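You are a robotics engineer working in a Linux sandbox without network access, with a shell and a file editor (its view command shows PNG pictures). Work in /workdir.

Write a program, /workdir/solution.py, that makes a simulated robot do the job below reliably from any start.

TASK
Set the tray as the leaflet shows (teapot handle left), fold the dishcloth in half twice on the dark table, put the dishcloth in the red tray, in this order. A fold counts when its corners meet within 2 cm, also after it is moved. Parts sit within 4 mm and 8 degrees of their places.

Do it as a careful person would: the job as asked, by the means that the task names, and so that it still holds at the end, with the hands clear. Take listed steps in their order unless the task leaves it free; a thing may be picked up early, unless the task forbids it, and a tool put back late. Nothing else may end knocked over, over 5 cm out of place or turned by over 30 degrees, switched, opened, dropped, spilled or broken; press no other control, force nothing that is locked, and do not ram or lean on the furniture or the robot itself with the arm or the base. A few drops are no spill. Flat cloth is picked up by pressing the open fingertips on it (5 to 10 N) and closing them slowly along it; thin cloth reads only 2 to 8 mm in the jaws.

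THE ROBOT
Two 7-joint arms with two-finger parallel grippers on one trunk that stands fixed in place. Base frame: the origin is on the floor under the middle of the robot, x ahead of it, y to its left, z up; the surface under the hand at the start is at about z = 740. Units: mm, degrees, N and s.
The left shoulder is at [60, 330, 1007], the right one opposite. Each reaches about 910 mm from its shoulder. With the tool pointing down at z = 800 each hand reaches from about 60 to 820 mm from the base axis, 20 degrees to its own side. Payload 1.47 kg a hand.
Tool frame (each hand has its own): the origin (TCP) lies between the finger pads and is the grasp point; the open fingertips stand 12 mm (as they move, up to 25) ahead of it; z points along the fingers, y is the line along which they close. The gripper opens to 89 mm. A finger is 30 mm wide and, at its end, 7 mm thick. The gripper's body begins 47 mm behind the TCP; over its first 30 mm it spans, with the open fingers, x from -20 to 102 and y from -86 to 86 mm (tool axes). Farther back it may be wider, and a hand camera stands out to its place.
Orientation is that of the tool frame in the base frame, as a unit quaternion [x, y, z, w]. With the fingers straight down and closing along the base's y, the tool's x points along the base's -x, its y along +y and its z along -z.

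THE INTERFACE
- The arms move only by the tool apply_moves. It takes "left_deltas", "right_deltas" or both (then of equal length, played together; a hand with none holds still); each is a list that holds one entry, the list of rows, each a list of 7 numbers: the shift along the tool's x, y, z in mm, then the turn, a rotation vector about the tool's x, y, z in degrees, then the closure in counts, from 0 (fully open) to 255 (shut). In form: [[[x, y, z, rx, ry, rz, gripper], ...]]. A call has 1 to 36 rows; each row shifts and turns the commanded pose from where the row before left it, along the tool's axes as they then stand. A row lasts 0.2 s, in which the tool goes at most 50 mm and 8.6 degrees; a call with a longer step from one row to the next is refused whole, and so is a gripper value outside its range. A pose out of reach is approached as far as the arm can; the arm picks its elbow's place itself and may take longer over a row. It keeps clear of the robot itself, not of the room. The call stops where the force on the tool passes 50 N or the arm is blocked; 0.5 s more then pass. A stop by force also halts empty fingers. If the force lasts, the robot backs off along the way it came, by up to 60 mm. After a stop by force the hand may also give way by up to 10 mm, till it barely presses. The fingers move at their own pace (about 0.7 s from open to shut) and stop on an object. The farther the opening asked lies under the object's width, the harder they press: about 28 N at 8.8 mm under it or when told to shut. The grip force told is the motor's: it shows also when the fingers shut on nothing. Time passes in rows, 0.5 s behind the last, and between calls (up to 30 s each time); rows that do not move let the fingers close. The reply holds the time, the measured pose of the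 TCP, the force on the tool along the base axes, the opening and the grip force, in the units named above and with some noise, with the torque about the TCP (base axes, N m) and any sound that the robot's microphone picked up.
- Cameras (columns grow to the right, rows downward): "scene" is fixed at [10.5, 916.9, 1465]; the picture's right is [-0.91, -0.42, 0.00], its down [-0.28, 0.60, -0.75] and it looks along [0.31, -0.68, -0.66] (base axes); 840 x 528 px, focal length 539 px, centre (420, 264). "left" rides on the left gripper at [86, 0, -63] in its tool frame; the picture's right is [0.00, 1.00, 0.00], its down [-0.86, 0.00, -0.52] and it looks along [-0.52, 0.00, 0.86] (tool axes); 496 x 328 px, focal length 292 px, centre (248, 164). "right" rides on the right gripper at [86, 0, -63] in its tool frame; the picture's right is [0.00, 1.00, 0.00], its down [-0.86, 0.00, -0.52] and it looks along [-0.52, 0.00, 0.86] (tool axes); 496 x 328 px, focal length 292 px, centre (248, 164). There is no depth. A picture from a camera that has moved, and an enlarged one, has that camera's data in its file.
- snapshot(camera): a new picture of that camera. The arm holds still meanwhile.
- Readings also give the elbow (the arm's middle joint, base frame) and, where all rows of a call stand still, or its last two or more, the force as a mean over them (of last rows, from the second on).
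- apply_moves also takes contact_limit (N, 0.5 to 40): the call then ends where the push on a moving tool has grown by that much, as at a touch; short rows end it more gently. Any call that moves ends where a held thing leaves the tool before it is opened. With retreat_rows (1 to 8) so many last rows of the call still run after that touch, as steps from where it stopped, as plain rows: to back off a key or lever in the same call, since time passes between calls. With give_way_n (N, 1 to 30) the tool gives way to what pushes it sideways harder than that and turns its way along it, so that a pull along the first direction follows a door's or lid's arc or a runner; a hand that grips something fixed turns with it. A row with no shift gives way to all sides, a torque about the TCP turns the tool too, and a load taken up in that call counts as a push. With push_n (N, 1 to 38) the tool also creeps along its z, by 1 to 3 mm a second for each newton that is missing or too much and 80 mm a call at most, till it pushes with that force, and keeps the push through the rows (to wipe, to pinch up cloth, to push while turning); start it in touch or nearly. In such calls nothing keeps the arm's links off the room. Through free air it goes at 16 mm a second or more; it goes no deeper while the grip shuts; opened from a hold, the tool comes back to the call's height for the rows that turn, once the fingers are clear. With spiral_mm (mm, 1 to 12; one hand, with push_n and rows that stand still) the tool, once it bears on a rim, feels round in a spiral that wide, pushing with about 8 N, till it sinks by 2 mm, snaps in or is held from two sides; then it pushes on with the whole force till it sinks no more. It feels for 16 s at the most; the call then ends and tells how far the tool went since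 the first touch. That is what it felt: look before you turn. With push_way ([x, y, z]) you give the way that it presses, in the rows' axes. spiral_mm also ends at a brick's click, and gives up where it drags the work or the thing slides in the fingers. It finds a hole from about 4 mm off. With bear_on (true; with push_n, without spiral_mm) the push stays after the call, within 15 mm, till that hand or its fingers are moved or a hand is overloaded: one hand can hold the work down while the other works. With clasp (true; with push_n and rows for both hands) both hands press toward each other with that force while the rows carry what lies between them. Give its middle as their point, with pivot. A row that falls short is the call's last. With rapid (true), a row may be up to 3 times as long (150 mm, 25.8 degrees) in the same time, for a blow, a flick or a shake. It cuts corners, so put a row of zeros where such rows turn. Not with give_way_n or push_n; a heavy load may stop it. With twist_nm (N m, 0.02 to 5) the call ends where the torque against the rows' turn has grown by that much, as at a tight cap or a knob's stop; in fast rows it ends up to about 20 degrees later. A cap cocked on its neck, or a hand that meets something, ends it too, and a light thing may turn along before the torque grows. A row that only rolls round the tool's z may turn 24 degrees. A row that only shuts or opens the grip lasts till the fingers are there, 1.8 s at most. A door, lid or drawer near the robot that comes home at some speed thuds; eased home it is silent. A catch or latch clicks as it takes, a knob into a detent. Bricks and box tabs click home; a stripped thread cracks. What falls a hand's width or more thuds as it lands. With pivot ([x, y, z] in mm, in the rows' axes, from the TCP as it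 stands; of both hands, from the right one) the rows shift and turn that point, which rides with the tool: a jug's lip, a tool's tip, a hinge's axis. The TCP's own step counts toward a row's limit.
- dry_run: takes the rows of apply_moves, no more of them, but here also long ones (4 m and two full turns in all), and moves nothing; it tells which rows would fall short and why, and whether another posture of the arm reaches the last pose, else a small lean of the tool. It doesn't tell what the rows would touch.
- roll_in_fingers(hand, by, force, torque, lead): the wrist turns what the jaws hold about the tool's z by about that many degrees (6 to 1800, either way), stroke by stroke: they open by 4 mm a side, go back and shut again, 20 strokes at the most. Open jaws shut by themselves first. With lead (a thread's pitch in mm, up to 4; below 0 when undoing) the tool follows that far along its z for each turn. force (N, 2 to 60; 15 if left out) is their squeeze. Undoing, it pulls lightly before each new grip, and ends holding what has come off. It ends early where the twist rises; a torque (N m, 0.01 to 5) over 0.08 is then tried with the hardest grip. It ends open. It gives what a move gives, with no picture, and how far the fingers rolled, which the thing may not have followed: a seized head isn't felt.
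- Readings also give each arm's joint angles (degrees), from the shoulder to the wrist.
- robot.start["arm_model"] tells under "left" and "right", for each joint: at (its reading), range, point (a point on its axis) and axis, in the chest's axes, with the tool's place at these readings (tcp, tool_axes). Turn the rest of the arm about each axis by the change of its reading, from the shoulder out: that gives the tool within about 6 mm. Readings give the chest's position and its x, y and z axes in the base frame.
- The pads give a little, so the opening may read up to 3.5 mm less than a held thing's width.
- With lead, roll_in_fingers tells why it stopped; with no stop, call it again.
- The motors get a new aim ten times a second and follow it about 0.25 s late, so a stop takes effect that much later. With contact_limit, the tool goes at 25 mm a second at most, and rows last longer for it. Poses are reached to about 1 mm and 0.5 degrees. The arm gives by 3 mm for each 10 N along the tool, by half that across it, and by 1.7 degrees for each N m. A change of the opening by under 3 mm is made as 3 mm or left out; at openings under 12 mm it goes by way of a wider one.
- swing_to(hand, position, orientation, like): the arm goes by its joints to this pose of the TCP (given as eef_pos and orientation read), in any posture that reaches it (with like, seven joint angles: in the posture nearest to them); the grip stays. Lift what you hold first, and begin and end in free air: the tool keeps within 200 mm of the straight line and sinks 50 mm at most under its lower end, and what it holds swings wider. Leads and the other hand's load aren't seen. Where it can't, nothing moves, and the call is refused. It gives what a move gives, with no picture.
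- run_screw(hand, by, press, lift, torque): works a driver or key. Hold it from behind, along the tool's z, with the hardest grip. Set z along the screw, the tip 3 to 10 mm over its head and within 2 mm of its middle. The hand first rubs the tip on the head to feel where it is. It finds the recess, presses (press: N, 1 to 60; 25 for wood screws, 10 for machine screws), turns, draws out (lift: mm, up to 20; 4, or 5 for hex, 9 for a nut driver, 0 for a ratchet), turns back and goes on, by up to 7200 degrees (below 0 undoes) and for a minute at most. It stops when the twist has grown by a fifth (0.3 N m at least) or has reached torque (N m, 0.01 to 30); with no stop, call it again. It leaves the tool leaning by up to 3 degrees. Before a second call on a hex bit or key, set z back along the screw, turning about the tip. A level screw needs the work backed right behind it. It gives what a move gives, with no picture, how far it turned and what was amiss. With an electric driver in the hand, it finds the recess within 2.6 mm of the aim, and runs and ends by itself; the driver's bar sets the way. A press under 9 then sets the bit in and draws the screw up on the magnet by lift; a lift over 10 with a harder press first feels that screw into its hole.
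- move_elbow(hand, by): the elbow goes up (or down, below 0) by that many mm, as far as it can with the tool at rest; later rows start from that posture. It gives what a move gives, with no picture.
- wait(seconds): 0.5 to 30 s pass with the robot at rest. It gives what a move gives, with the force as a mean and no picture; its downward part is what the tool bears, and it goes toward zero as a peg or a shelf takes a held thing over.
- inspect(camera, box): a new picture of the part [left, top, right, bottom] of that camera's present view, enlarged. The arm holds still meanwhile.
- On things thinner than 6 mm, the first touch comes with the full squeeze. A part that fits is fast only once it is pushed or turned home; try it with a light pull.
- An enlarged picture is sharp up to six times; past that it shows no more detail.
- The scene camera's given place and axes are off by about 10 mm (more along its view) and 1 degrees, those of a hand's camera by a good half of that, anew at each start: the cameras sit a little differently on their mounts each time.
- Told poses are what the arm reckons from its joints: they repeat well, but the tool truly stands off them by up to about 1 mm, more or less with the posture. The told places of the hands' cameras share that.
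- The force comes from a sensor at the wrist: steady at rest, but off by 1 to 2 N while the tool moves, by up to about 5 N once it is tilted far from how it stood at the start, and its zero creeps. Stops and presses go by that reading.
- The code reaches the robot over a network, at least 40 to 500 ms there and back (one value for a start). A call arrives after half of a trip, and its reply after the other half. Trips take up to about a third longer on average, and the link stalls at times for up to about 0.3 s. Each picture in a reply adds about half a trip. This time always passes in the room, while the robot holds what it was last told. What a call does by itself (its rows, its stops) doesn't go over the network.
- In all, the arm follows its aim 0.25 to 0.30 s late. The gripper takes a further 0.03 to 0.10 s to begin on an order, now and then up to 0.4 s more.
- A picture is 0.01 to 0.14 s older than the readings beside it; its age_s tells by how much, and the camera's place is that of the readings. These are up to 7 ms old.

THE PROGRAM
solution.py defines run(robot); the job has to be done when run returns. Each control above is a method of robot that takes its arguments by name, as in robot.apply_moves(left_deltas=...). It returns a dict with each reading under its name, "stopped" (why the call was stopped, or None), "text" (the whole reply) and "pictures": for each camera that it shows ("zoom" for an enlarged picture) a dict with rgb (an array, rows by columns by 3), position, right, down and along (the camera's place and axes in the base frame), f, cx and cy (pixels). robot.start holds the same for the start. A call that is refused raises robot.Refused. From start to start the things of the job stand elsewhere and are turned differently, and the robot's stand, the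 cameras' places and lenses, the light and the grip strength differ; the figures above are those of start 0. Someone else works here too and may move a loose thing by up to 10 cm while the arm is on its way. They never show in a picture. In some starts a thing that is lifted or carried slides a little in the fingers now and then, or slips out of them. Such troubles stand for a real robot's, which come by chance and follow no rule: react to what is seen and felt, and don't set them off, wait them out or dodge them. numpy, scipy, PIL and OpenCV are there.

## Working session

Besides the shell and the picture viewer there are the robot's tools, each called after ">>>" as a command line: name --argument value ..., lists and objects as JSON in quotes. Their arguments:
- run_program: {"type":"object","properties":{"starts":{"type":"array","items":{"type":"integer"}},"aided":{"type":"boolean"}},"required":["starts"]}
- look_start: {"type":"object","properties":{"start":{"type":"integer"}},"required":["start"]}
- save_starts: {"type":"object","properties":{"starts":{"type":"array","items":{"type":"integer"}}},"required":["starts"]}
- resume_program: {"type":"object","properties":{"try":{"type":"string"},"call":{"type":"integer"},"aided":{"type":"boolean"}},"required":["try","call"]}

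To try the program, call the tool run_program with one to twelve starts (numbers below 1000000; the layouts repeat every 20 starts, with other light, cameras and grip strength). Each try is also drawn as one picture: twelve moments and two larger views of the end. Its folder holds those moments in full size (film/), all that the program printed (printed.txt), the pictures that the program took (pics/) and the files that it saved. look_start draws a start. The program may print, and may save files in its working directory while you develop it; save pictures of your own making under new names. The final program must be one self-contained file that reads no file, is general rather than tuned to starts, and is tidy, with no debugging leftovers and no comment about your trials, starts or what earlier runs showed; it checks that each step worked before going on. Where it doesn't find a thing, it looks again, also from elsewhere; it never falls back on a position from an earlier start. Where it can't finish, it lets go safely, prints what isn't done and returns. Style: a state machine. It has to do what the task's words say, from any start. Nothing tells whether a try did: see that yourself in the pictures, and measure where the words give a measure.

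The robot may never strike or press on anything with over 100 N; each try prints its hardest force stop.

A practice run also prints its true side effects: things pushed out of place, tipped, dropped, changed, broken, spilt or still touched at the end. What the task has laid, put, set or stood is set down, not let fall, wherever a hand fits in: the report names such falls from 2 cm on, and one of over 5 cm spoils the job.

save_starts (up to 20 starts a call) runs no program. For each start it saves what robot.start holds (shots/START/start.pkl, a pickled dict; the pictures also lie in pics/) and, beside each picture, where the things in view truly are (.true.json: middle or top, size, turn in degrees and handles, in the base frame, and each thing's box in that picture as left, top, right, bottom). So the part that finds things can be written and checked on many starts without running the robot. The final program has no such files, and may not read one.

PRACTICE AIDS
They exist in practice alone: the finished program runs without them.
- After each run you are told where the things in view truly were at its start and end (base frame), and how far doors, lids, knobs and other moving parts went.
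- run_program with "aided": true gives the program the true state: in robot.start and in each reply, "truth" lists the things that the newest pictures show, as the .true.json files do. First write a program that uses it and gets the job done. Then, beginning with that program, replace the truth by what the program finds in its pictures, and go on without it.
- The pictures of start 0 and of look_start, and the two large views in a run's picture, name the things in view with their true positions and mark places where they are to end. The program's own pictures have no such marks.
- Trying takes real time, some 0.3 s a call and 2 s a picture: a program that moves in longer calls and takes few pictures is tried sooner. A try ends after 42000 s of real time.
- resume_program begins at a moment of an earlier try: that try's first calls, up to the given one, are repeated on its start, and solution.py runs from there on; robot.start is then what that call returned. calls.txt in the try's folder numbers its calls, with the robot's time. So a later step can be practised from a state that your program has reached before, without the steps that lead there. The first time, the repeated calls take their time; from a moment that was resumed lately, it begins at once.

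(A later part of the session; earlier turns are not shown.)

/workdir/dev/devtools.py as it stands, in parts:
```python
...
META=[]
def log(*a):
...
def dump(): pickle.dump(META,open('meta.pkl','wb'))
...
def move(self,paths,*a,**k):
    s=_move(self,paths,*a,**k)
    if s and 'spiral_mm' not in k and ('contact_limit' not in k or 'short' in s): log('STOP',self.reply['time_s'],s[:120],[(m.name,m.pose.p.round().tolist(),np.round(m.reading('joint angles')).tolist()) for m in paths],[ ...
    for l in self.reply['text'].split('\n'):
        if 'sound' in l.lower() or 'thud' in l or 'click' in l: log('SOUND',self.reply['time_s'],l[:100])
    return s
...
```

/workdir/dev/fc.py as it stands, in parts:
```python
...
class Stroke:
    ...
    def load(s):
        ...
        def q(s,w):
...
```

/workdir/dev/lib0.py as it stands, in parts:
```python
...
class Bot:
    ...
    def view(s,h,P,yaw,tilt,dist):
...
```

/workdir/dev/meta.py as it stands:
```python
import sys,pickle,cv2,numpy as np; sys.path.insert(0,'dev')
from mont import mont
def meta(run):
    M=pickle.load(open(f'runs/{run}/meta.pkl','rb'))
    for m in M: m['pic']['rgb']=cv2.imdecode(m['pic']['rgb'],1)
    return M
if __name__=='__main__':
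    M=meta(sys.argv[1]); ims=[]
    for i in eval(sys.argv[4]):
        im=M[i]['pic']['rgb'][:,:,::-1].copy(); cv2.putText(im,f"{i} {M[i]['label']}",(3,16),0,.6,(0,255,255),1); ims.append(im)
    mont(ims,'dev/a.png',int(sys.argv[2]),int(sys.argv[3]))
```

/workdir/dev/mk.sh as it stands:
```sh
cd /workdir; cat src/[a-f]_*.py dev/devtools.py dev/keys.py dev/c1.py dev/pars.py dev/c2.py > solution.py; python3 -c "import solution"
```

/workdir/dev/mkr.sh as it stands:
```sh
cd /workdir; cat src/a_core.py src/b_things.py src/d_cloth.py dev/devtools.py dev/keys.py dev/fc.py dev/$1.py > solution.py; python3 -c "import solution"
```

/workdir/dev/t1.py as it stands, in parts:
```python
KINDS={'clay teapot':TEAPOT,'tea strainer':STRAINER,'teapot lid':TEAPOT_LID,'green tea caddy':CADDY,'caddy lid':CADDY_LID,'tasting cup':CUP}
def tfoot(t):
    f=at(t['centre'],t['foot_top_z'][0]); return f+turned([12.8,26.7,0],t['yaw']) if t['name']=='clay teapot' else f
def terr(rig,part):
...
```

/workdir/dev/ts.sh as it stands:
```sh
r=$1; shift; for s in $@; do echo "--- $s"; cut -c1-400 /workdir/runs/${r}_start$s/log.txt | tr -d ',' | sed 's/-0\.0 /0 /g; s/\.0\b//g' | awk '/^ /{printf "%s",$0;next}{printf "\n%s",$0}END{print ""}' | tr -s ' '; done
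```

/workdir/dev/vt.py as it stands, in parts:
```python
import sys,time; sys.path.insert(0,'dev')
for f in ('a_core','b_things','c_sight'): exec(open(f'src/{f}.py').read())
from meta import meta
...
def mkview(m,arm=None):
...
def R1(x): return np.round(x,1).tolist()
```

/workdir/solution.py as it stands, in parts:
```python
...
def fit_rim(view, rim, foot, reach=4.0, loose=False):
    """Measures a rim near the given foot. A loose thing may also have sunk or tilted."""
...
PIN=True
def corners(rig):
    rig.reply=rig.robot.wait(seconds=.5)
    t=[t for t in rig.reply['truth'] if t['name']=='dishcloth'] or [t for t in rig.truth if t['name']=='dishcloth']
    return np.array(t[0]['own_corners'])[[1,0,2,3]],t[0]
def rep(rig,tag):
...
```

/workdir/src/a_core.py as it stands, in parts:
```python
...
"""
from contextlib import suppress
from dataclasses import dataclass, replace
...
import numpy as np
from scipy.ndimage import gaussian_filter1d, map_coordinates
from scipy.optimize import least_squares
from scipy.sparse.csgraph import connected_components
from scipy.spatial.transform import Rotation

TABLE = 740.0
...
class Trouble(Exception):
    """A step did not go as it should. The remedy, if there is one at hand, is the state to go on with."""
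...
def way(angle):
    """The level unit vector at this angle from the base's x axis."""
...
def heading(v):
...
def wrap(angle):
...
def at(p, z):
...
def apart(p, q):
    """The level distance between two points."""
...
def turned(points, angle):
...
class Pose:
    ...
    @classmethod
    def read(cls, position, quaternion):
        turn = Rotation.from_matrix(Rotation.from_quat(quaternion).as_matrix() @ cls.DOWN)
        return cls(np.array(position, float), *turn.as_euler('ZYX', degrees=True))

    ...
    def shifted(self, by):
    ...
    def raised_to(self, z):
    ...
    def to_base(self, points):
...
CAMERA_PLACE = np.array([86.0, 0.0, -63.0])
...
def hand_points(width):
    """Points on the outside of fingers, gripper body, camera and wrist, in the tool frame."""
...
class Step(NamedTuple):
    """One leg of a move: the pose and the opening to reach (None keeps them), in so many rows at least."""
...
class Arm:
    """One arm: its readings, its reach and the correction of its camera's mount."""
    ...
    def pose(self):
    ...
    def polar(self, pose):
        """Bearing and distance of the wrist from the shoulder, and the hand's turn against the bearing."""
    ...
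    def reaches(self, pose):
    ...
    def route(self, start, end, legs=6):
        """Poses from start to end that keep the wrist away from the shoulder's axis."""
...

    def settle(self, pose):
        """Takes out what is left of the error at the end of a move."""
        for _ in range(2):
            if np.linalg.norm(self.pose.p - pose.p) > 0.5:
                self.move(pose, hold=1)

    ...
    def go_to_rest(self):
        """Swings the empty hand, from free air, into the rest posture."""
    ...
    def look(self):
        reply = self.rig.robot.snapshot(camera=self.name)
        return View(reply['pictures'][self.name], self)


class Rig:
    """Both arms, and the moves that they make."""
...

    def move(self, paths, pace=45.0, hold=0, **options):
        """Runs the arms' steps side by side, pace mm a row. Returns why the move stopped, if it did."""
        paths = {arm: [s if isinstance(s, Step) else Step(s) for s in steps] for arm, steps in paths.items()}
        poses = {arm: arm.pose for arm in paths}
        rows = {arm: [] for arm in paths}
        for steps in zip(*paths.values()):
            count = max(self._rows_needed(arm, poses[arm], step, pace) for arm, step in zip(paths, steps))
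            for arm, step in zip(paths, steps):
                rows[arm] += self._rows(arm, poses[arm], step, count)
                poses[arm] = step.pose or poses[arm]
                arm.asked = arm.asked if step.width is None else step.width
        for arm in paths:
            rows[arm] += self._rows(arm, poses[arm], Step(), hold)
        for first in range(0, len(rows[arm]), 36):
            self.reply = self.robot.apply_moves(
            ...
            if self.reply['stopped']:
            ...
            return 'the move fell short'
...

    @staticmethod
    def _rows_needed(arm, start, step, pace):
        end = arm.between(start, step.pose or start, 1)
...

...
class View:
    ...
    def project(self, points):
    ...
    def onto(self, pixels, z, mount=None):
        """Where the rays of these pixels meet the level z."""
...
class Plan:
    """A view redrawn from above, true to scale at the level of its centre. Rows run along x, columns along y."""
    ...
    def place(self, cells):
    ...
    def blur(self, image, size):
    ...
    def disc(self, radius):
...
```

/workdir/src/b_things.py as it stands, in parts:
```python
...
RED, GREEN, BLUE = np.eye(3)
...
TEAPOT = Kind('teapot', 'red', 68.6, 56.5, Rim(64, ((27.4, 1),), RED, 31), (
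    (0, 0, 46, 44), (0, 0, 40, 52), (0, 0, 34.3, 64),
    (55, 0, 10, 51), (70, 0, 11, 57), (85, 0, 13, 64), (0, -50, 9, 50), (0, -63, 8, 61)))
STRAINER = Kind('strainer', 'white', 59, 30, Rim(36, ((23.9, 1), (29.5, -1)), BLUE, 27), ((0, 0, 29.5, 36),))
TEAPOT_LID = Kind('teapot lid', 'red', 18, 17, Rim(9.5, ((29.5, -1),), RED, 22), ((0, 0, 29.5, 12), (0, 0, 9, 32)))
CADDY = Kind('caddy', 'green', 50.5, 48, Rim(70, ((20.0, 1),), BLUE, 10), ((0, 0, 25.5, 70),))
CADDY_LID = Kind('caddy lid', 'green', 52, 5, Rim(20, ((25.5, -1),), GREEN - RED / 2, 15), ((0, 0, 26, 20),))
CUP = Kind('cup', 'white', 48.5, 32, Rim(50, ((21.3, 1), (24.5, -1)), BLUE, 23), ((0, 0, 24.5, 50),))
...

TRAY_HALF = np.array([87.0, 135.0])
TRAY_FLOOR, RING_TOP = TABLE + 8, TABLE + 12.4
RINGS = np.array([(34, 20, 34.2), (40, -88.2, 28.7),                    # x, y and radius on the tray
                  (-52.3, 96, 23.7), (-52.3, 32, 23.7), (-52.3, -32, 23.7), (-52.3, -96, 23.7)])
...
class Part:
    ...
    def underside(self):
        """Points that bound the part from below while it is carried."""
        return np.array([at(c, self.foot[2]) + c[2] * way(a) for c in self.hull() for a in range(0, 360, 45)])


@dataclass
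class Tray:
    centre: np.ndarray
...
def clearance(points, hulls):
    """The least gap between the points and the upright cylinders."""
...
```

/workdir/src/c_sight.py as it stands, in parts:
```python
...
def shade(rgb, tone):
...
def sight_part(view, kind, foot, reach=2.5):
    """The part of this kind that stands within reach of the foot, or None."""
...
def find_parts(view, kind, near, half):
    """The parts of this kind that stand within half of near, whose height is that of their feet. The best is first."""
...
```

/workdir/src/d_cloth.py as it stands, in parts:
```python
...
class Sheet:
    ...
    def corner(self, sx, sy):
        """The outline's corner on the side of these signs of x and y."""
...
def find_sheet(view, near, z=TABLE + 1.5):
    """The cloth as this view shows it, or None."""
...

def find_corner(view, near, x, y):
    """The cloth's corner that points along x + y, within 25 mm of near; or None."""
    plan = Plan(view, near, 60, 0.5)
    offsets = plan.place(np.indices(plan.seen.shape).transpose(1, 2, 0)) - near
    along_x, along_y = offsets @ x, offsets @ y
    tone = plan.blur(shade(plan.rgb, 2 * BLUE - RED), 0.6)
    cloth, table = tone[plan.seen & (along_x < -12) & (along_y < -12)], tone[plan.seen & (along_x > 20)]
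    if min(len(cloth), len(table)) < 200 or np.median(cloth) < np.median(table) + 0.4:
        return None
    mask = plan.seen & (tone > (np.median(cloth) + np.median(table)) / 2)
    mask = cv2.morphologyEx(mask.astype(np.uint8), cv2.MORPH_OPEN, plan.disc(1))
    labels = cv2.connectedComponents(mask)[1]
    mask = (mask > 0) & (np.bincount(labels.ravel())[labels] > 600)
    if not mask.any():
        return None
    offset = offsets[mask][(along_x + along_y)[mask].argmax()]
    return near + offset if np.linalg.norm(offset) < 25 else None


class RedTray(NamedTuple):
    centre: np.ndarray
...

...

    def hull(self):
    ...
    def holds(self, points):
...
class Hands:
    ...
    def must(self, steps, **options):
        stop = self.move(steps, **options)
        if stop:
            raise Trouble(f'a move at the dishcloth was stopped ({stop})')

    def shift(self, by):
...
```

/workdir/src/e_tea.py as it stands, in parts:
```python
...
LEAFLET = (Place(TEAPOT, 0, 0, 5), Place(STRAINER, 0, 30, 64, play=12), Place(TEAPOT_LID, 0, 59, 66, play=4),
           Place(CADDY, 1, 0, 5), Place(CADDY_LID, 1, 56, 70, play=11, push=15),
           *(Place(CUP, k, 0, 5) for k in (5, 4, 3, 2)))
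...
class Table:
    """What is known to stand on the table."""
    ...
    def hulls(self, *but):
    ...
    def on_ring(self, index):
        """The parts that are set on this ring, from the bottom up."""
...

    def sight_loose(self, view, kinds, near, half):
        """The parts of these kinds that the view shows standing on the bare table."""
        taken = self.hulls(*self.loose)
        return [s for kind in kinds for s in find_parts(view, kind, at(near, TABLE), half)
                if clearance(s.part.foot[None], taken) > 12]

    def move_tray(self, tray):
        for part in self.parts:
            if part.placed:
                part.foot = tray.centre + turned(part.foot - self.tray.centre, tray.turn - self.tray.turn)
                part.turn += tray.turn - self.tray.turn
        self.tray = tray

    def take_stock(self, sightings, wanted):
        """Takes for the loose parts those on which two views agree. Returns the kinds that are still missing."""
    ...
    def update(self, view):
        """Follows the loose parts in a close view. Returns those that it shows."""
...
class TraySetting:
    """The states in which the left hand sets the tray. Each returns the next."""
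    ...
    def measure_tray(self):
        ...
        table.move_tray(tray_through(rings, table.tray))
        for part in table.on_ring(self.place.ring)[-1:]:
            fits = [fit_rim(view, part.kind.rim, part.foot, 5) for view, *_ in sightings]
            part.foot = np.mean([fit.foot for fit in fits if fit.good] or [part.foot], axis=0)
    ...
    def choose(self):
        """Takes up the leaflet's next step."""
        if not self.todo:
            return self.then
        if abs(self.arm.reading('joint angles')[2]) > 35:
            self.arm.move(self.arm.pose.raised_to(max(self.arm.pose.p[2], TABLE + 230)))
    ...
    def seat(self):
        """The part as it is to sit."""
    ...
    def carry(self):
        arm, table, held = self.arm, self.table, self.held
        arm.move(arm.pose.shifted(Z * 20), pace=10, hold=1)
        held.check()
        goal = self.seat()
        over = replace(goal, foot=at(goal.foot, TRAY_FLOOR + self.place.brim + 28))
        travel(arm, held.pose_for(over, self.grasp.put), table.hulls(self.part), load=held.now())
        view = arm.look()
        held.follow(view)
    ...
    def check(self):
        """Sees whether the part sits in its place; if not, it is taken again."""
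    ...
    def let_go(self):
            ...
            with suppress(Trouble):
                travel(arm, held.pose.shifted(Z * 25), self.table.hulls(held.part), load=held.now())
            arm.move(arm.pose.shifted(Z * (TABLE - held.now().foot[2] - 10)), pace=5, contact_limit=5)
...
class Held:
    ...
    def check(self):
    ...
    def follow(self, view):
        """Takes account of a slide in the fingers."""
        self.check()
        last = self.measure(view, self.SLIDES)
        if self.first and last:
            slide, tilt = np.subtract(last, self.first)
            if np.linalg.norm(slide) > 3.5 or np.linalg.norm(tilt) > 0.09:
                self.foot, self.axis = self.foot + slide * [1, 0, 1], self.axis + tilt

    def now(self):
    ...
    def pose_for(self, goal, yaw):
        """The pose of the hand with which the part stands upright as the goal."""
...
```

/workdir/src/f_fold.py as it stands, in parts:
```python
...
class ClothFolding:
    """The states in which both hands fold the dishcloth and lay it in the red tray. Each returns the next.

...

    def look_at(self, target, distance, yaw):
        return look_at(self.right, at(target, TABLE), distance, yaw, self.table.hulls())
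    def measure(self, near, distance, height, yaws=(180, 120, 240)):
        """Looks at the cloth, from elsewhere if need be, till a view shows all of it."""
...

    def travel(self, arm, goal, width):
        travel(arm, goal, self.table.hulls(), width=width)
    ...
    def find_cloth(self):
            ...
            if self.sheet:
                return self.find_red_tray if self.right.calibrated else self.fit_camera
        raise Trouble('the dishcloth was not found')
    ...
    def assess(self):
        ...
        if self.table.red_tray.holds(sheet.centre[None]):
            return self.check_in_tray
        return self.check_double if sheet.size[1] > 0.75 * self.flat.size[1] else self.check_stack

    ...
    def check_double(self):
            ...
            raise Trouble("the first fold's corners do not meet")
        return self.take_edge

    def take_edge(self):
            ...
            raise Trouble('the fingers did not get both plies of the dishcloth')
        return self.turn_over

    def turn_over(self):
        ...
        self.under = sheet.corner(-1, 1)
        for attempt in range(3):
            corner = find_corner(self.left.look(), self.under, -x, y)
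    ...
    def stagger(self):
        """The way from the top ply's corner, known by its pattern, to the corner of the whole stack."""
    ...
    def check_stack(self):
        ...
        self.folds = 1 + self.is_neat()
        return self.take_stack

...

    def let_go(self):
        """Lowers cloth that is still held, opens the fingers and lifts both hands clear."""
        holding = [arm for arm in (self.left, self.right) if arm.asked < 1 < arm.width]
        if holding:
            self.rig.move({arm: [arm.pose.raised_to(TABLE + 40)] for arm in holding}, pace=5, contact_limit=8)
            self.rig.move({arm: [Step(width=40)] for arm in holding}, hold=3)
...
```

```bash
cd /workdir && python3 - <<'E'
import re
p='src/b_things.py'; s=open(p).read()
a=s.index('def travel('); b=s.index('def look_at(')
s=s[:a]+'''def travel(arm, goal, hulls, width=None):
    """Takes the empty hand up, across and down to the goal."""
    start, points = arm.pose, hand_points(max(arm.width, width or 0))
    for height in np.arange(min(start.p[2], goal.p[2]), TABLE + 340, 15).tolist() + [TABLE + 340]:
        ends = [q.raised_to(max(height, q.p[2])) for q in (start, goal)]
        if all(clearance(q.to_base(points), hulls) > 18 for q in arm.route(*ends, 18)[:-1]):
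            break
    arm.must(ends[0], *[Step(q, width) for q in arm.route(*ends)], goal, pace=40, hold=1)


def convey(arm, load, goal, hulls):
    """Carries a part to the goal, round things rather than over them, so that it never hangs higher than it must."""
    start = arm.pose
    points = np.vstack([hand_points(arm.width), (load.underside() - start.p) @ start.axes])
    lowest = start.p[2] - load.foot[2] + TABLE + HEADROOM
    direct = [q.raised_to(lowest) for q in [start] + arm.route(start, goal, int(apart(start.p, goal.p) / 16) + 4)]
    aside = way(heading(goal.p - start.p) + 90)

    def lift(pose):
        spots = pose.to_base(points)
        spots = spots[spots[:, 2] < hulls[:, 3].max() + HEADROOM]
        over = cdist(spots[:, :2], hulls[:, :2]) < hulls[:, 2] + 10
        return ((hulls[:, 3] + HEADROOM - spots[:, 2:]) * over).max()

    def detour(where, by):
        bends = np.interp(np.linspace(0, 1, len(direct)), [0, where - 0.1, where + 0.1, 1], [0, by, by, 0])
        poses = [q.shifted(aside * bend) for q, bend in zip(direct, bends)]
        if by and not all(arm.reaches(q) and arm.polar(q)[1] > 220 for q in poses[1:-1]):
            return np.inf, poses
        lifts = maximum_filter1d([lift(q) for q in poses], 3)
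        legs = np.linalg.norm(np.diff([q.p for q in poses], axis=0), axis=1)
        return legs @ (15 + np.minimum(lifts[1:], 50)) ** 2, [q.shifted(Z * up) for q, up in zip(poses, lifts)]

    ways = [detour(0.5, 0)] + [detour(where, by) for where in (0.3, 0.5, 0.7) for by in (-120, -75, -35, 35, 75, 120)]
    arm.must(*min(ways, key=lambda w: w[0])[1], goal, pace=20, hold=1)


'''+s[b:]
s=s.replace("""        spots = spots[spots[:, 2] < hulls[:, 3].max() + HEADROOM]
""","")
s=s.replace("""TRAY_HALF = np.array""","""HEADROOM = 15.0     # how high over the table and the things on it a part is carried
TRAY_HALF = np.array""")
s=s.replace("for a in range(0, 360, 45)])\n\n\n@dataclass\nclass Tray","for a in range(0, 360, 30)])\n\n\n@dataclass\nclass Tray")
open(p,'w').write(s)

p='src/a_core.py'; s=open(p).read()
s=s.replace("from scipy.ndimage import gaussian_filter1d, map_coordinates","from scipy.ndimage import gaussian_filter1d, maximum_filter1d")
s=s.replace("from scipy.spatial.transform","from scipy.spatial.distance import cdist\nfrom scipy.spatial.transform")
s=s.replace("from contextlib","from collections import Counter\nfrom contextlib")
s=s.replace('''    def settle(self, pose):''','''    def must(self, *steps, **options):
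        self.rig.must({self: steps}, **options)

    def settle(self, pose):''')
s=s.replace('''    @staticmethod
    def _rows_needed''','''    def must(self, paths, **options):
        """A move that has to run to its end."""
        stop = self.move(paths, **options)
        if stop:
            raise Trouble(f'a move did not get through ({stop})')

    @staticmethod
    def _rows_needed''')
open(p,'w').write(s)

p='src/d_cloth.py'; s=open(p).read()
s=s.replace('''        stop = self.move(steps, **options)
        if stop:
            raise Trouble(f'a move at the dishcloth was stopped ({stop})')
''','''        self.rig.must({arm: steps(arm, hold) for arm, hold in self.holds.items()}, **options)
''')
open(p,'w').write(s)

p='src/e_tea.py'; s=open(p).read()
s=s.replace('''        arm.move(arm.pose.shifted(Z * 20), pace=10, hold=1)
        held.check()
        goal = self.seat()
        over = replace(goal, foot=at(goal.foot, TRAY_FLOOR + self.place.brim + 28))
        travel(arm, held.pose_for(over, self.grasp.put), table.hulls(self.part), load=held.now())
''','''        goal = self.seat()
        over = replace(goal, foot=at(goal.foot, TRAY_FLOOR + self.place.brim + 20))
        convey(arm, held.now(), held.pose_for(over, self.grasp.put), table.hulls(self.part))
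''')
s=s.replace("travel(arm, held.pose.shifted(Z * 25), self.table.hulls(held.part), load=held.now())","convey(arm, held.now(), held.pose.shifted(Z * 20), self.table.hulls(held.part))")
s=s.replace('''        """Takes account of a slide in the fingers."""
        self.check()
        last = self.measure(view, self.SLIDES)
        if self.first and last:
            slide, tilt = np.subtract(last, self.first)
            if np.linalg.norm(slide) > 3.5 or np.linalg.norm(tilt) > 0.09:
                self.foot, self.axis = self.foot + slide * [1, 0, 1], self.axis + tilt
''','''        """Takes account of a slide in the fingers. A small one along the line of sight can't be told from none."""
        self.check()
        last = self.measure(view, self.SLIDES)
        if self.first and last:
            slide, tilt = np.subtract(last, self.first)
            sight = self.foot + self.axis * self.part.kind.rim.height - CAMERA_PLACE
            slide -= sight * np.clip(slide[0], -5.5, 5.5) / sight[0]
            if np.linalg.norm(slide) > 3:
                self.foot = self.foot + slide * [1, 0, 1]
            if np.linalg.norm(tilt) > 0.12:
                self.axis = self.axis + tilt
''')
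s=s.replace('''        if not self.todo:
            return self.then
''','''        if not self.todo:
            return self.review
''')
s=s.replace('''    def let_go(self):
        """Sets a part''','''    def review(self):
        """Looks at the set tray from both ends. A part that sits too high seems to stand in two places."""
        table = self.table
        views = [self.look_at(table.tray.centre + Y * aside, 380, 180) for aside in (-110, 110)]
        for ring in range(len(RINGS)):
            part = table.on_ring(ring)[-1]
            fits = [fit_rim(view, part.kind.rim, part.foot, 6) for view in views if view]
            feet = [fit.foot for fit in fits if fit.support > 0.4]
            REVIEW(part, fits, table.tray.ring(ring))
            if not feet or apart(np.mean(feet, axis=0), table.tray.ring(ring)) > 4.5 or apart(feet[0], feet[-1]) > 3.5:
                part.placed = False
                self.todo.append(next(place for place in LEAFLET if (place.kind, place.ring) == (part.kind, ring)))
        if self.todo:
            raise Trouble(f'the {self.place.kind.name} no longer sits in its place')
        self.arm.go_to_rest()
        return self.then

    def left_undone(self):
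        return [f'the {place.kind.name} is not set' for place in self.todo]

    def let_go(self):
        """Sets a part''')
open(p,'w').write(s)

p='src/f_fold.py'; s=open(p).read()
s=s.replace('''    def let_go(self):
        """Lowers cloth''','''    def left_undone(self):
        steps = (("the first fold's corners do not meet", self.folds > 0),
                 ("the second fold's corners do not meet", self.folds > 1),
                 ('the dishcloth is not in the red tray', self.in_tray))
        return [lack for lack, done in steps if not done]

    def let_go(self):
        """Lowers cloth''')
open(p,'w').write(s)
E
cat > src/g_run.py <<'E'


# ---------------------------------------------------------------- the job

PATIENCE = 6    # how many troubles in a row are met before the job is given up


def run(robot):
    """Runs the states one after the other. After a trouble the hands let go, look again and go on from there."""
    rig, table = Rig(robot), Table()
    cloth = ClothFolding(rig, table, then=None)
    tea = TraySetting(rig, table, then=cloth.find_cloth)
    state, troubles = tea.find_tray, Counter()
    rig.rest()
    while state:
        job = state.__self__
        try:
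            state = state()
        except (Trouble, robot.Refused, ValueError, IndexError) as trouble:
            print(f'{state.__name__}: {trouble}')
            stage = job, len(job.left_undone())
            troubles[stage] += 1
            if troubles[stage] > PATIENCE:
                with suppress(Trouble, robot.Refused):
                    job.let_go()
                break
            state = getattr(trouble, 'remedy', None) or job.recover
    rig.rest()
    undone = tea.left_undone() + cloth.left_undone()
    print('Not done: ' + '; '.join(undone) + '.' if undone else 'Done.')
E
python3 - <<'E'
p='/workdir/src/a_core.py'; s=open(p).read()
s=s.replace('''    def move(self, paths, pace''','''    def rest(self):
        for arm in (self.right, self.left):
            arm.go_to_rest()

    def move(self, paths, pace''')
open(p,'w').write(s)
E
cat > dev/hook.py <<'E'
KINDS={'clay teapot':TEAPOT,'tea strainer':STRAINER,'teapot lid':TEAPOT_LID,'green tea caddy':CADDY,'caddy lid':CADDY_LID,'tasting cup':CUP}
G={}
def tfoot(t):
    f=at(t['centre'],t['foot_top_z'][0]); return f+turned([12.8,26.7,0],t['yaw']) if t['name']=='clay teapot' else f
def terr(rig,part):
    T=[t for t in rig.truth or [] if KINDS.get(t['name']) is part.kind]
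    if not T: return None
    t=min(T,key=lambda t:apart(tfoot(t),part.foot)); return np.round(part.foot-tfoot(t),1).tolist()+([round(wrap(part.turn-t['yaw']+90))] if part.kind is TEAPOT else [])+[t.get('tilt')]
def corners(rig):
    rig.reply=rig.robot.wait(seconds=.5)
    t=[t for t in rig.reply['truth'] if t['name']=='dishcloth'] or [t for t in rig.truth if t['name']=='dishcloth']
    return np.array(t[0]['own_corners'])[[1,0,2,3]],t[0]
def rep(rig,tag):
    c,t=corners(rig); d=np.linalg.norm(c[:,None]-c,axis=2); d2=np.linalg.norm((c[:,None]-c)[...,:2],axis=2)
    mv='' if 'NL' not in G or np.linalg.norm(c[1]-G['NL'])>60 else '(%d %d)'%tuple((c[1]-G['NL'])[:2]); G['NL']=c[1]
    log(tag+mv,'|'.join(' '.join(str(int(round(v))) for v in q) for q in c[[0,2,3]]-c[1]),*(('max',int(d.max()),int(d2.max())) if tag[0]!=' ' else ())); return c
ZS=[]
def shot(view,c,half,label):
    p=Plan(view,c,half,half/120); im=np.ascontiguousarray((p.rgb*(.4+.6*p.seen[...,None]))[::-1,::-1,::-1][:240,:240]).astype(np.uint8)
    cv2.putText(im,label,(3,18),0,.6,(0,255,255),2); ZS.append(im); cv2.imwrite('z.png',np.hstack(ZS))
LAST={}
_look2=Arm.look
def look2(self,label=''):
    import inspect as I
    LAST[self.name]=v=_look2(self,label or I.stack()[1].function); return v
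Arm.look=look2
_fc=find_corner
def find_corner(view,near,x,y):
    c=_fc(view,near,x,y); t=corners(view.arm.rig)[0]
    log(' cor',None if c is None else '%d %d e%d'%(*(c-near)[:2].round(),round(apart(c,t[1])))); return c
RV=[]
def REVIEW(part,fits,ring):
    RV.append((min(f.support for f in fits),apart(np.mean([f.foot for f in fits],0),ring),apart(fits[0].foot,fits[-1].foot)))
_mv2=Rig.move; PUTS=[]
def move2(self,paths,*a,**k):
    s=_mv2(self,paths,*a,**k)
    if k.get('contact_limit')==5: PUTS.append(round(self.left.pose.p[2]-paths[self.left][0].p[2]-16))
    if G.get('state')=='smooth':
        G['n']+=1
        if G['n']==2: rep(self,' sw1')
    return s
Rig.move=move2
def after(job,n):
    table=job.table; rig=job.rig if hasattr(job,'rig') else job.arm.rig; L,R=rig.left,rig.right
    if n=='grip': G['f0']=job.held.foot
    if n=='carry':
        e=terr(rig,job.held.now())
        if e and (np.linalg.norm(e[:3])>2.8 or e[-1]>2) or (G['f0']!=job.held.foot).any(): log('slide',job.part.kind.name,len(META),job.held.foot-G['f0'],'err',e)
    if n=='check':
        e=terr(rig,replace(job.part,foot=at(min((table.tray.ring(k) for k in range(6)),key=lambda r:apart(r,job.part.foot)),job.part.foot[2]),turn=90))
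        if e and (np.linalg.norm(e[:3])>2.8 or e[-1]>1): log('off',job.part.kind.name,e)
    if n=='review': r=np.array(RV[-6:]); log('TEA',int(rig.reply['time_s']),PUTS,np.r_[r[:,0].min(),r[:,1:].max(0)])
    if n=='check_double': c,_=corners(rig); G['NL']=c[1]; log('e1',(c[:2]-c[2:]).astype(int)[:,:2].ravel().tolist(),job.sheet.size.round())
    if n in('take_edge','take_stack'): log(' w',L.width,R.width)
    if n=='turn_over': c=rep(rig,' down'); shot(LAST['left'],at(c[1]-Y*45+X*30,745),75,'down')
    if n in('check_stack','check_in_tray'):
        c=rep(rig,n[-5:].upper()); s=job.sheet; log(' size',s.size.round(),'stag',job.stagger()[:2].round(),job.folds,int(job.in_tray)); shot(LAST['right'],s.centre,125,n[-5:])
def hook(cls,n):
    import functools,traceback
    f=getattr(cls,n)
    @functools.wraps(f)
    def g(job):
        G['state']=n; G['n']=0; rig=job.rig if hasattr(job,'rig') else job.arm.rig
        if n=='survey' and CLOTH_ONLY:
            t=job.table; t.leaflet=np.vstack([t.leaflet,[[t.tray.centre[0]-150,t.tray.centre[1]-60,130,815]]]); rig.left.go_to_rest(); job.todo=[]; return job.then
        try: r=f(job)
        except Trouble as e:
            log('TROUBLE',n,str(e)[:90],int(rig.reply['time_s']),'pic',len(META),rig.left.width,rig.right.width,(job.part and terr(rig,job.part)) if cls is TraySetting else job.sheet and job.sheet.size)
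            if cls is ClothFolding and job.sheet:
                shot(LAST['right'],job.sheet.centre,200,n)
                if n in('check_stack','check_in_tray'): after(job,n)
            raise
        except Exception: log(traceback.format_exc()[-700:]); raise
        try: after(job,n)
        except Exception: log('HOOK',traceback.format_exc()[-400:])
        return r
    setattr(cls,n,g)
import inspect as _I
for cls in (TraySetting,ClothFolding):
    for n,f in list(vars(cls).items()):
        if _I.isfunction(f) and len(_I.signature(f).parameters)==1 and 'return self.' in _I.getsource(f) and n not in('is_neat','seat'): hook(cls,n)
_run=run
def run(robot):
    par=PARS[int(robot.start['pictures']['scene']['position'][0]*10)%len(PARS)]; globals().update(par)
    if len(PARS)>1: log('PAR',*par.values())
    try: _run(robot)
    except Exception: pass
    finally: dump()
E
cat > dev/pars.py <<'E'
CLOTH_ONLY=False
PARS=[dict(PIN=True),dict(PIN=False)]
E
echo 'cd /workdir; cat src/[a-g]_*.py dev/devtools.py dev/pars.py dev/hook.py > solution.py; python3 -c "import solution"' > dev/mk.sh; sh dev/mk.sh
python3 - <<'E'
import sys,time; sys.path.insert(0,'/workdir')
import solution as S, numpy as np, pickle,glob
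print([n for c in (S.TraySetting,S.ClothFolding) for n,f in vars(c).items() if hasattr(f,'__wrapped__')])
st=pickle.load(open(glob.glob('/workdir/shots/*/start.pkl')[0],'rb')); print(st['pictures']['scene']['position'])
E
```

```text
['find_tray', 'find_leaflet', 'measure_tray', 'survey', 'choose', 'approach', 'grip', 'carry', 'set_down', 'check', 'review', 'recover', 'find_cloth', 'fit_camera', 'find_red_tray', 'assess', 'take_middle', 'lay_double', 'check_double', 'take_edge', 'turn_over', 'smooth', 'check_stack', 'take_stack', 'lay_in_tray', 'check_in_tray', 'recover']
[ 149.7 -333.6 1985.4]
```

```bash
cd /workdir && python3 - <<'E'
p='src/e_tea.py'; s=open(p).read()
a=s.index('    def review(self):'); b=s.index('    def left_undone')
s=s[:a]+'''    def review(self):
        """Looks at the set tray from both ends. A part that sits too high seems to stand in two places."""
        table = self.table
        views = [self.look_at(table.tray.centre + Y * aside, 380, 180) for aside in (-110, 110)]
        for place in {place.ring: place for place in LEAFLET}.values():
            part, ring = table.on_ring(place.ring)[-1], table.tray.ring(place.ring)
            fits = [fit_rim(view, part.kind.rim, part.foot, 6) for view in views if view]
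            feet = [fit.foot for fit in fits if fit.support > 0.4]
            REVIEW(part, fits, ring)
            part.foot = np.mean(feet or [part.foot], axis=0)
            if not feet or apart(part.foot, ring) > 4.5 or apart(feet[0], feet[-1]) > 3.5:
                part.placed, self.todo = False, [place]
                raise Trouble(f'the {part.kind.name} no longer sits in its place', self.choose if feet else None)
        self.arm.go_to_rest()
        return self.then

'''+s[b:]
s=s.replace('''        for part in table.on_ring(self.place.ring)[-1:]:
''','''        for part in table.on_ring(0)[-1:] + table.on_ring(1)[-1:]:
''')
a=s.index('    def sight_loose'); b=s.index('    def move_tray')
s=s[:a]+'''    def sight_loose(self, view, kinds, near, half):
        """The parts of these kinds that the view shows standing loose on the table or on the tray."""
        def on_tray(sighting):
            kind, foot = sighting.part.kind, sighting.part.foot
            if clearance(foot[None], self.tray.hull()) > 0:
                return sighting
            rim = view.onto(view.project(foot + Z * kind.rim.height), TRAY_FLOOR + 2 + kind.rim.height)
            return sight_part(view, kind, rim - Z * kind.rim.height)

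        taken = np.vstack([self.leaflet] + [part.hull() for part in self.parts if part.placed])
        sightings = [on_tray(s) for kind in kinds for s in find_parts(view, kind, at(near, TABLE), half)]
        return [s for s in sightings if s and clearance(s.part.foot[None], taken) > 12]

'''+s[b:]
open(p,'w').write(s)
E
sh dev/mk.sh
```

```text
(no output)
```

>>> run_program --starts '[131]' --aided true

```text
start 131: the program ran to its end; ended at 506 s after 286 calls; force stops 0; side effects: none; picture: runs/054_start131/film.png
truly, at the start (base frame, mm): clay teapot middle [415.0, 356.0, 772.0], turned -3.0 degrees; tea strainer middle [331.0, 190.0, 758.0], turned 95.0 degrees; teapot lid middle [345.0, 109.0, 756.0], turned 84.0 degrees; green tea caddy middle [442.0, 223.0, 775.0], turned 100.0 degrees; caddy lid middle [576.0, 94.0, 750.0], turned 160.0 degrees; tasting cup middle [613.0, 477.0, 765.0], turned -10.0 degrees; tasting cup middle [518.0, 539.0, 765.0], turned 152.0 degrees; tasting cup middle [681.0, 586.0, 765.0], turned -40.0 degrees; tasting cup middle [411.0, 516.0, 765.0], turned 85.0 degrees; dishcloth middle [469.0, -90.0, 741.0], its own corners [[296.0, 56.0, 741.0], [292.0, -218.0, 741.0], [634.0, -228.0, 741.0], [638.0, 45.0, 742.0]], 100% lying open; dark table top [630.0, 50.0, 740.0], turned -90.0 degrees; towel basket top [500.0, -350.0, 745.0], turned -90.0 degrees; bamboo tea tray middle [585.0, 275.0, 748.0], turned -90.0 degrees; red tray middle [500.0, -350.0, 755.0], turned -90.0 degrees
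truly, at the end (base frame, mm): tasting cup middle [533.0, 179.0, 773.0], turned -49.0 degrees; dishcloth middle [508.0, -337.0, 752.0], its own corners [[425.0, -261.0, 748.0], [424.0, -279.0, 756.0], [426.0, -297.0, 760.0], [436.0, -263.0, 746.0]], 27% lying open; towel basket top [500.0, -350.0, 745.0], turned -90.0 degrees; red tray middle [500.0, -350.0, 755.0], turned -90.0 degrees; bamboo tea tray middle [585.0, 275.0, 748.0], turned -90.0 degrees
carry: a move did not get through (stopped in row 8 (left hand): the held thing left the tool; the commanded pose is now the measured one)
Not done: the second fold's corners do not meet.
```

```bash
cd /workdir && sh dev/ts.sh 054 131
```

```text
--- 131

PAR False
slide caddy lid 33 [0 0 3.7] err [-0.1 0.1 0.4 1]
STOP 243.7 stopped in row 8 (left hand): the held thing left the tool; the commanded pose is now the measured one [('left' [426 430 810] [-26 0 11 147 0 34 49])] []
TROUBLE carry a move did not get through (stopped in row 8 (left hand): the held thing left the tool; th 243 pic 47 37.1 88.9 [-0.2 -0.6 0 0]
TEA 338 [0 4 0 0 -1 0 0 0 0] [0.8 1.9 2.8]
e1 [-9 3 -12 4] [176 283] w 7 11.7 cor None cor None down(10 18) -8 -65 13|1 -66 7|12 -5 -2 sw1(0 0) -5 -21 7|1 -30 6|12 -5 -2
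STACK(1 -1) -6 -20 6|1 -32 13|12 -5 -2 max 34 32 size [177 145] stag [0 26] 1 0 w 11.7 10.1
_TRAY -1 -18 8|1 -36 12|11 -2 -2 max 38 36 size [183 140] stag [1 31] 1 1
```

```bash
cd /workdir && python3 - <<'E'
exec(open('dev/vt.py').read())
M=meta('054_start131'); idx=[i for i,m in enumerate(M) if m['label']=='turn_over']; print(idx)
im=M[idx[0]]['pic']['rgb'][:,:,::-1]; z=cv2.imread('runs/054_start131/z.png')
cv2.imwrite('dev/a.png',np.hstack([cv2.resize(im,(363,240)),z]))
E
```

```text
[77, 78]
```

View /workdir/dev/a.png

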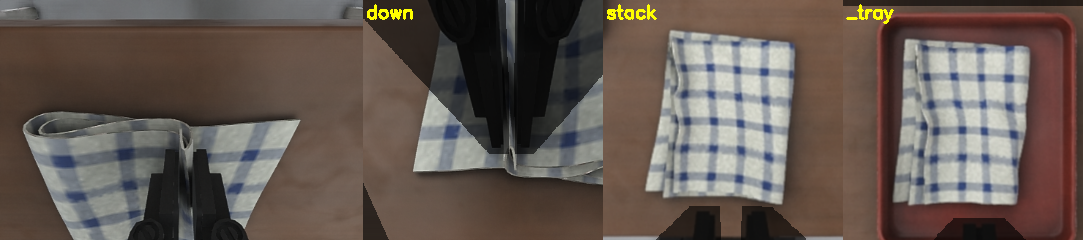

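```bash
cd /workdir && sed -i "s/for f in ('a_core','b_things','c_sight')/for f in ('a_core','b_things','c_sight','d_cloth')/" dev/vt.py && cat >> dev/vt.py <<'E'
def tc(m):
    t=[t for t in m['truth'] if t['name']=='dishcloth']; return np.array(t[0]['own_corners'])[[1,0,2,3]] if t else None
E
python3 - <<'E'
exec(open('dev/vt.py').read())
ims=[]
for r in ('053_start8','054_start131'):
    M=meta(r); idx=[i for i,m in enumerate(M) if m['label']=='turn_over']
    v=mkview(M[idx[0]-2]); c=tc(M[idx[0]-2]); s=find_sheet(v,c.mean(0)+X*80,743); near=s.corner(-1,1); x,y=-s.x,s.y
    for i in idx:
        view=mkview(M[i]); plan=Plan(view,near,60,.5)
        offsets = plan.place(np.indices(plan.seen.shape).transpose(1, 2, 0)) - near
        ax,ay=offsets@x,offsets@y; tone = plan.blur(shade(plan.rgb, 2 * BLUE - RED), 0.6)
        cloth, table = tone[plan.seen & (ax < -12) & (ay < -12)], tone[plan.seen & (ax > 20)]
        print(r,i,R1(tc(M[i])[1]-near),len(cloth),len(table),np.median(cloth),np.median(table))
        ims.append((plan.rgb*(.4+.6*plan.seen[...,None]))[::-1,::-1,::-1].astype(np.uint8))
cv2.imwrite('dev/a.png',np.hstack(ims))
E
```

```text
053_start8 14 [-0.8, 2.0, 0.0] 4289 10163 5.026644 3.859921
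053_start8 15 [-0.8, 5.0, 0.0] 2852 11521 4.709763 3.795852
054_start131 77 [5.8, 10.8, 0.0] 4014 11265 5.045497 4.0918727
054_start131 78 [8.8, 17.8, 0.0] 2836 12379 4.9221306 4.1230106
```

View /workdir/dev/a.png

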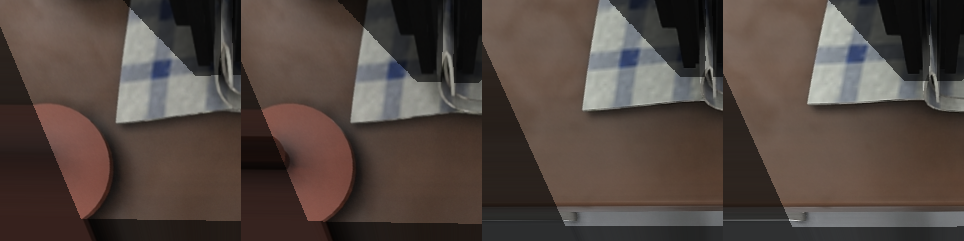

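```bash
cd /workdir && python3 - <<'E'
p='src/d_cloth.py'; s=open(p).read()
a=s.index('def find_corner'); b=s.index('class RedTray')
s=s[:a]+'''def find_corner(view, near, x, y):
    """The cloth's corner that points along x + y, within 35 mm of near; or None."""
    plan = Plan(view, near, 60, 0.5)
    offsets = plan.place(np.indices(plan.seen.shape).transpose(1, 2, 0)) - near
    along_x, along_y = offsets @ x, offsets @ y
    tone = plan.blur(shade(plan.rgb, 2 * BLUE - 1.5 * RED), 0.6)
    cloth, table = plan.seen & (along_x < -15) & (along_y < -12), plan.seen & (abs(along_x - 25) < 10)
    if min(cloth.sum(), table.sum()) < 200 or np.median(tone[cloth]) < np.median(tone[table]) + 0.3:
        return None
    mask = plan.seen & (tone > (np.median(tone[cloth]) + np.median(tone[table])) / 2)
    labels = cv2.connectedComponents(cv2.morphologyEx(mask.astype(np.uint8), cv2.MORPH_OPEN, plan.disc(1)))[1]
    mask = labels == np.bincount(labels[cloth], labels[cloth] > 0).argmax()
    offset = offsets[mask][(along_x + along_y)[mask].argmax()]
    return near + offset if np.linalg.norm(offset) < 35 else None


'''+s[b:]
open(p,'w').write(s)
p='src/f_fold.py'; s=open(p).read()
s=s.replace("for attempt in range(3):","for attempt in range(4):")
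open(p,'w').write(s)
p='dev/devtools.py'; s=open(p).read()
s=s.replace("if s and 'spiral_mm' not in k and","if s and 'left the tool' not in s and")
open(p,'w').write(s)
exec(open('dev/vt.py').read())
for r in ('053_start8','054_start131'):
    M=meta(r); idx=[i for i,m in enumerate(M) if m['label']=='turn_over']
    v=mkview(M[idx[0]-2]); c=tc(M[idx[0]-2]); s=find_sheet(v,c.mean(0)+X*80,743); near=s.corner(-1,1); x,y=-s.x,s.y
    for i in idx: print(R1(find_corner(mkview(M[i]),near,x,y)-tc(M[i])[1]))
E
sh dev/mk.sh
```

```text
[-0.2, 0.5, 0.0]
[-0.8, 1.0, 0.0]
[-0.2, -0.8, 0.0]
[-0.2, 0.2, 0.0]
```

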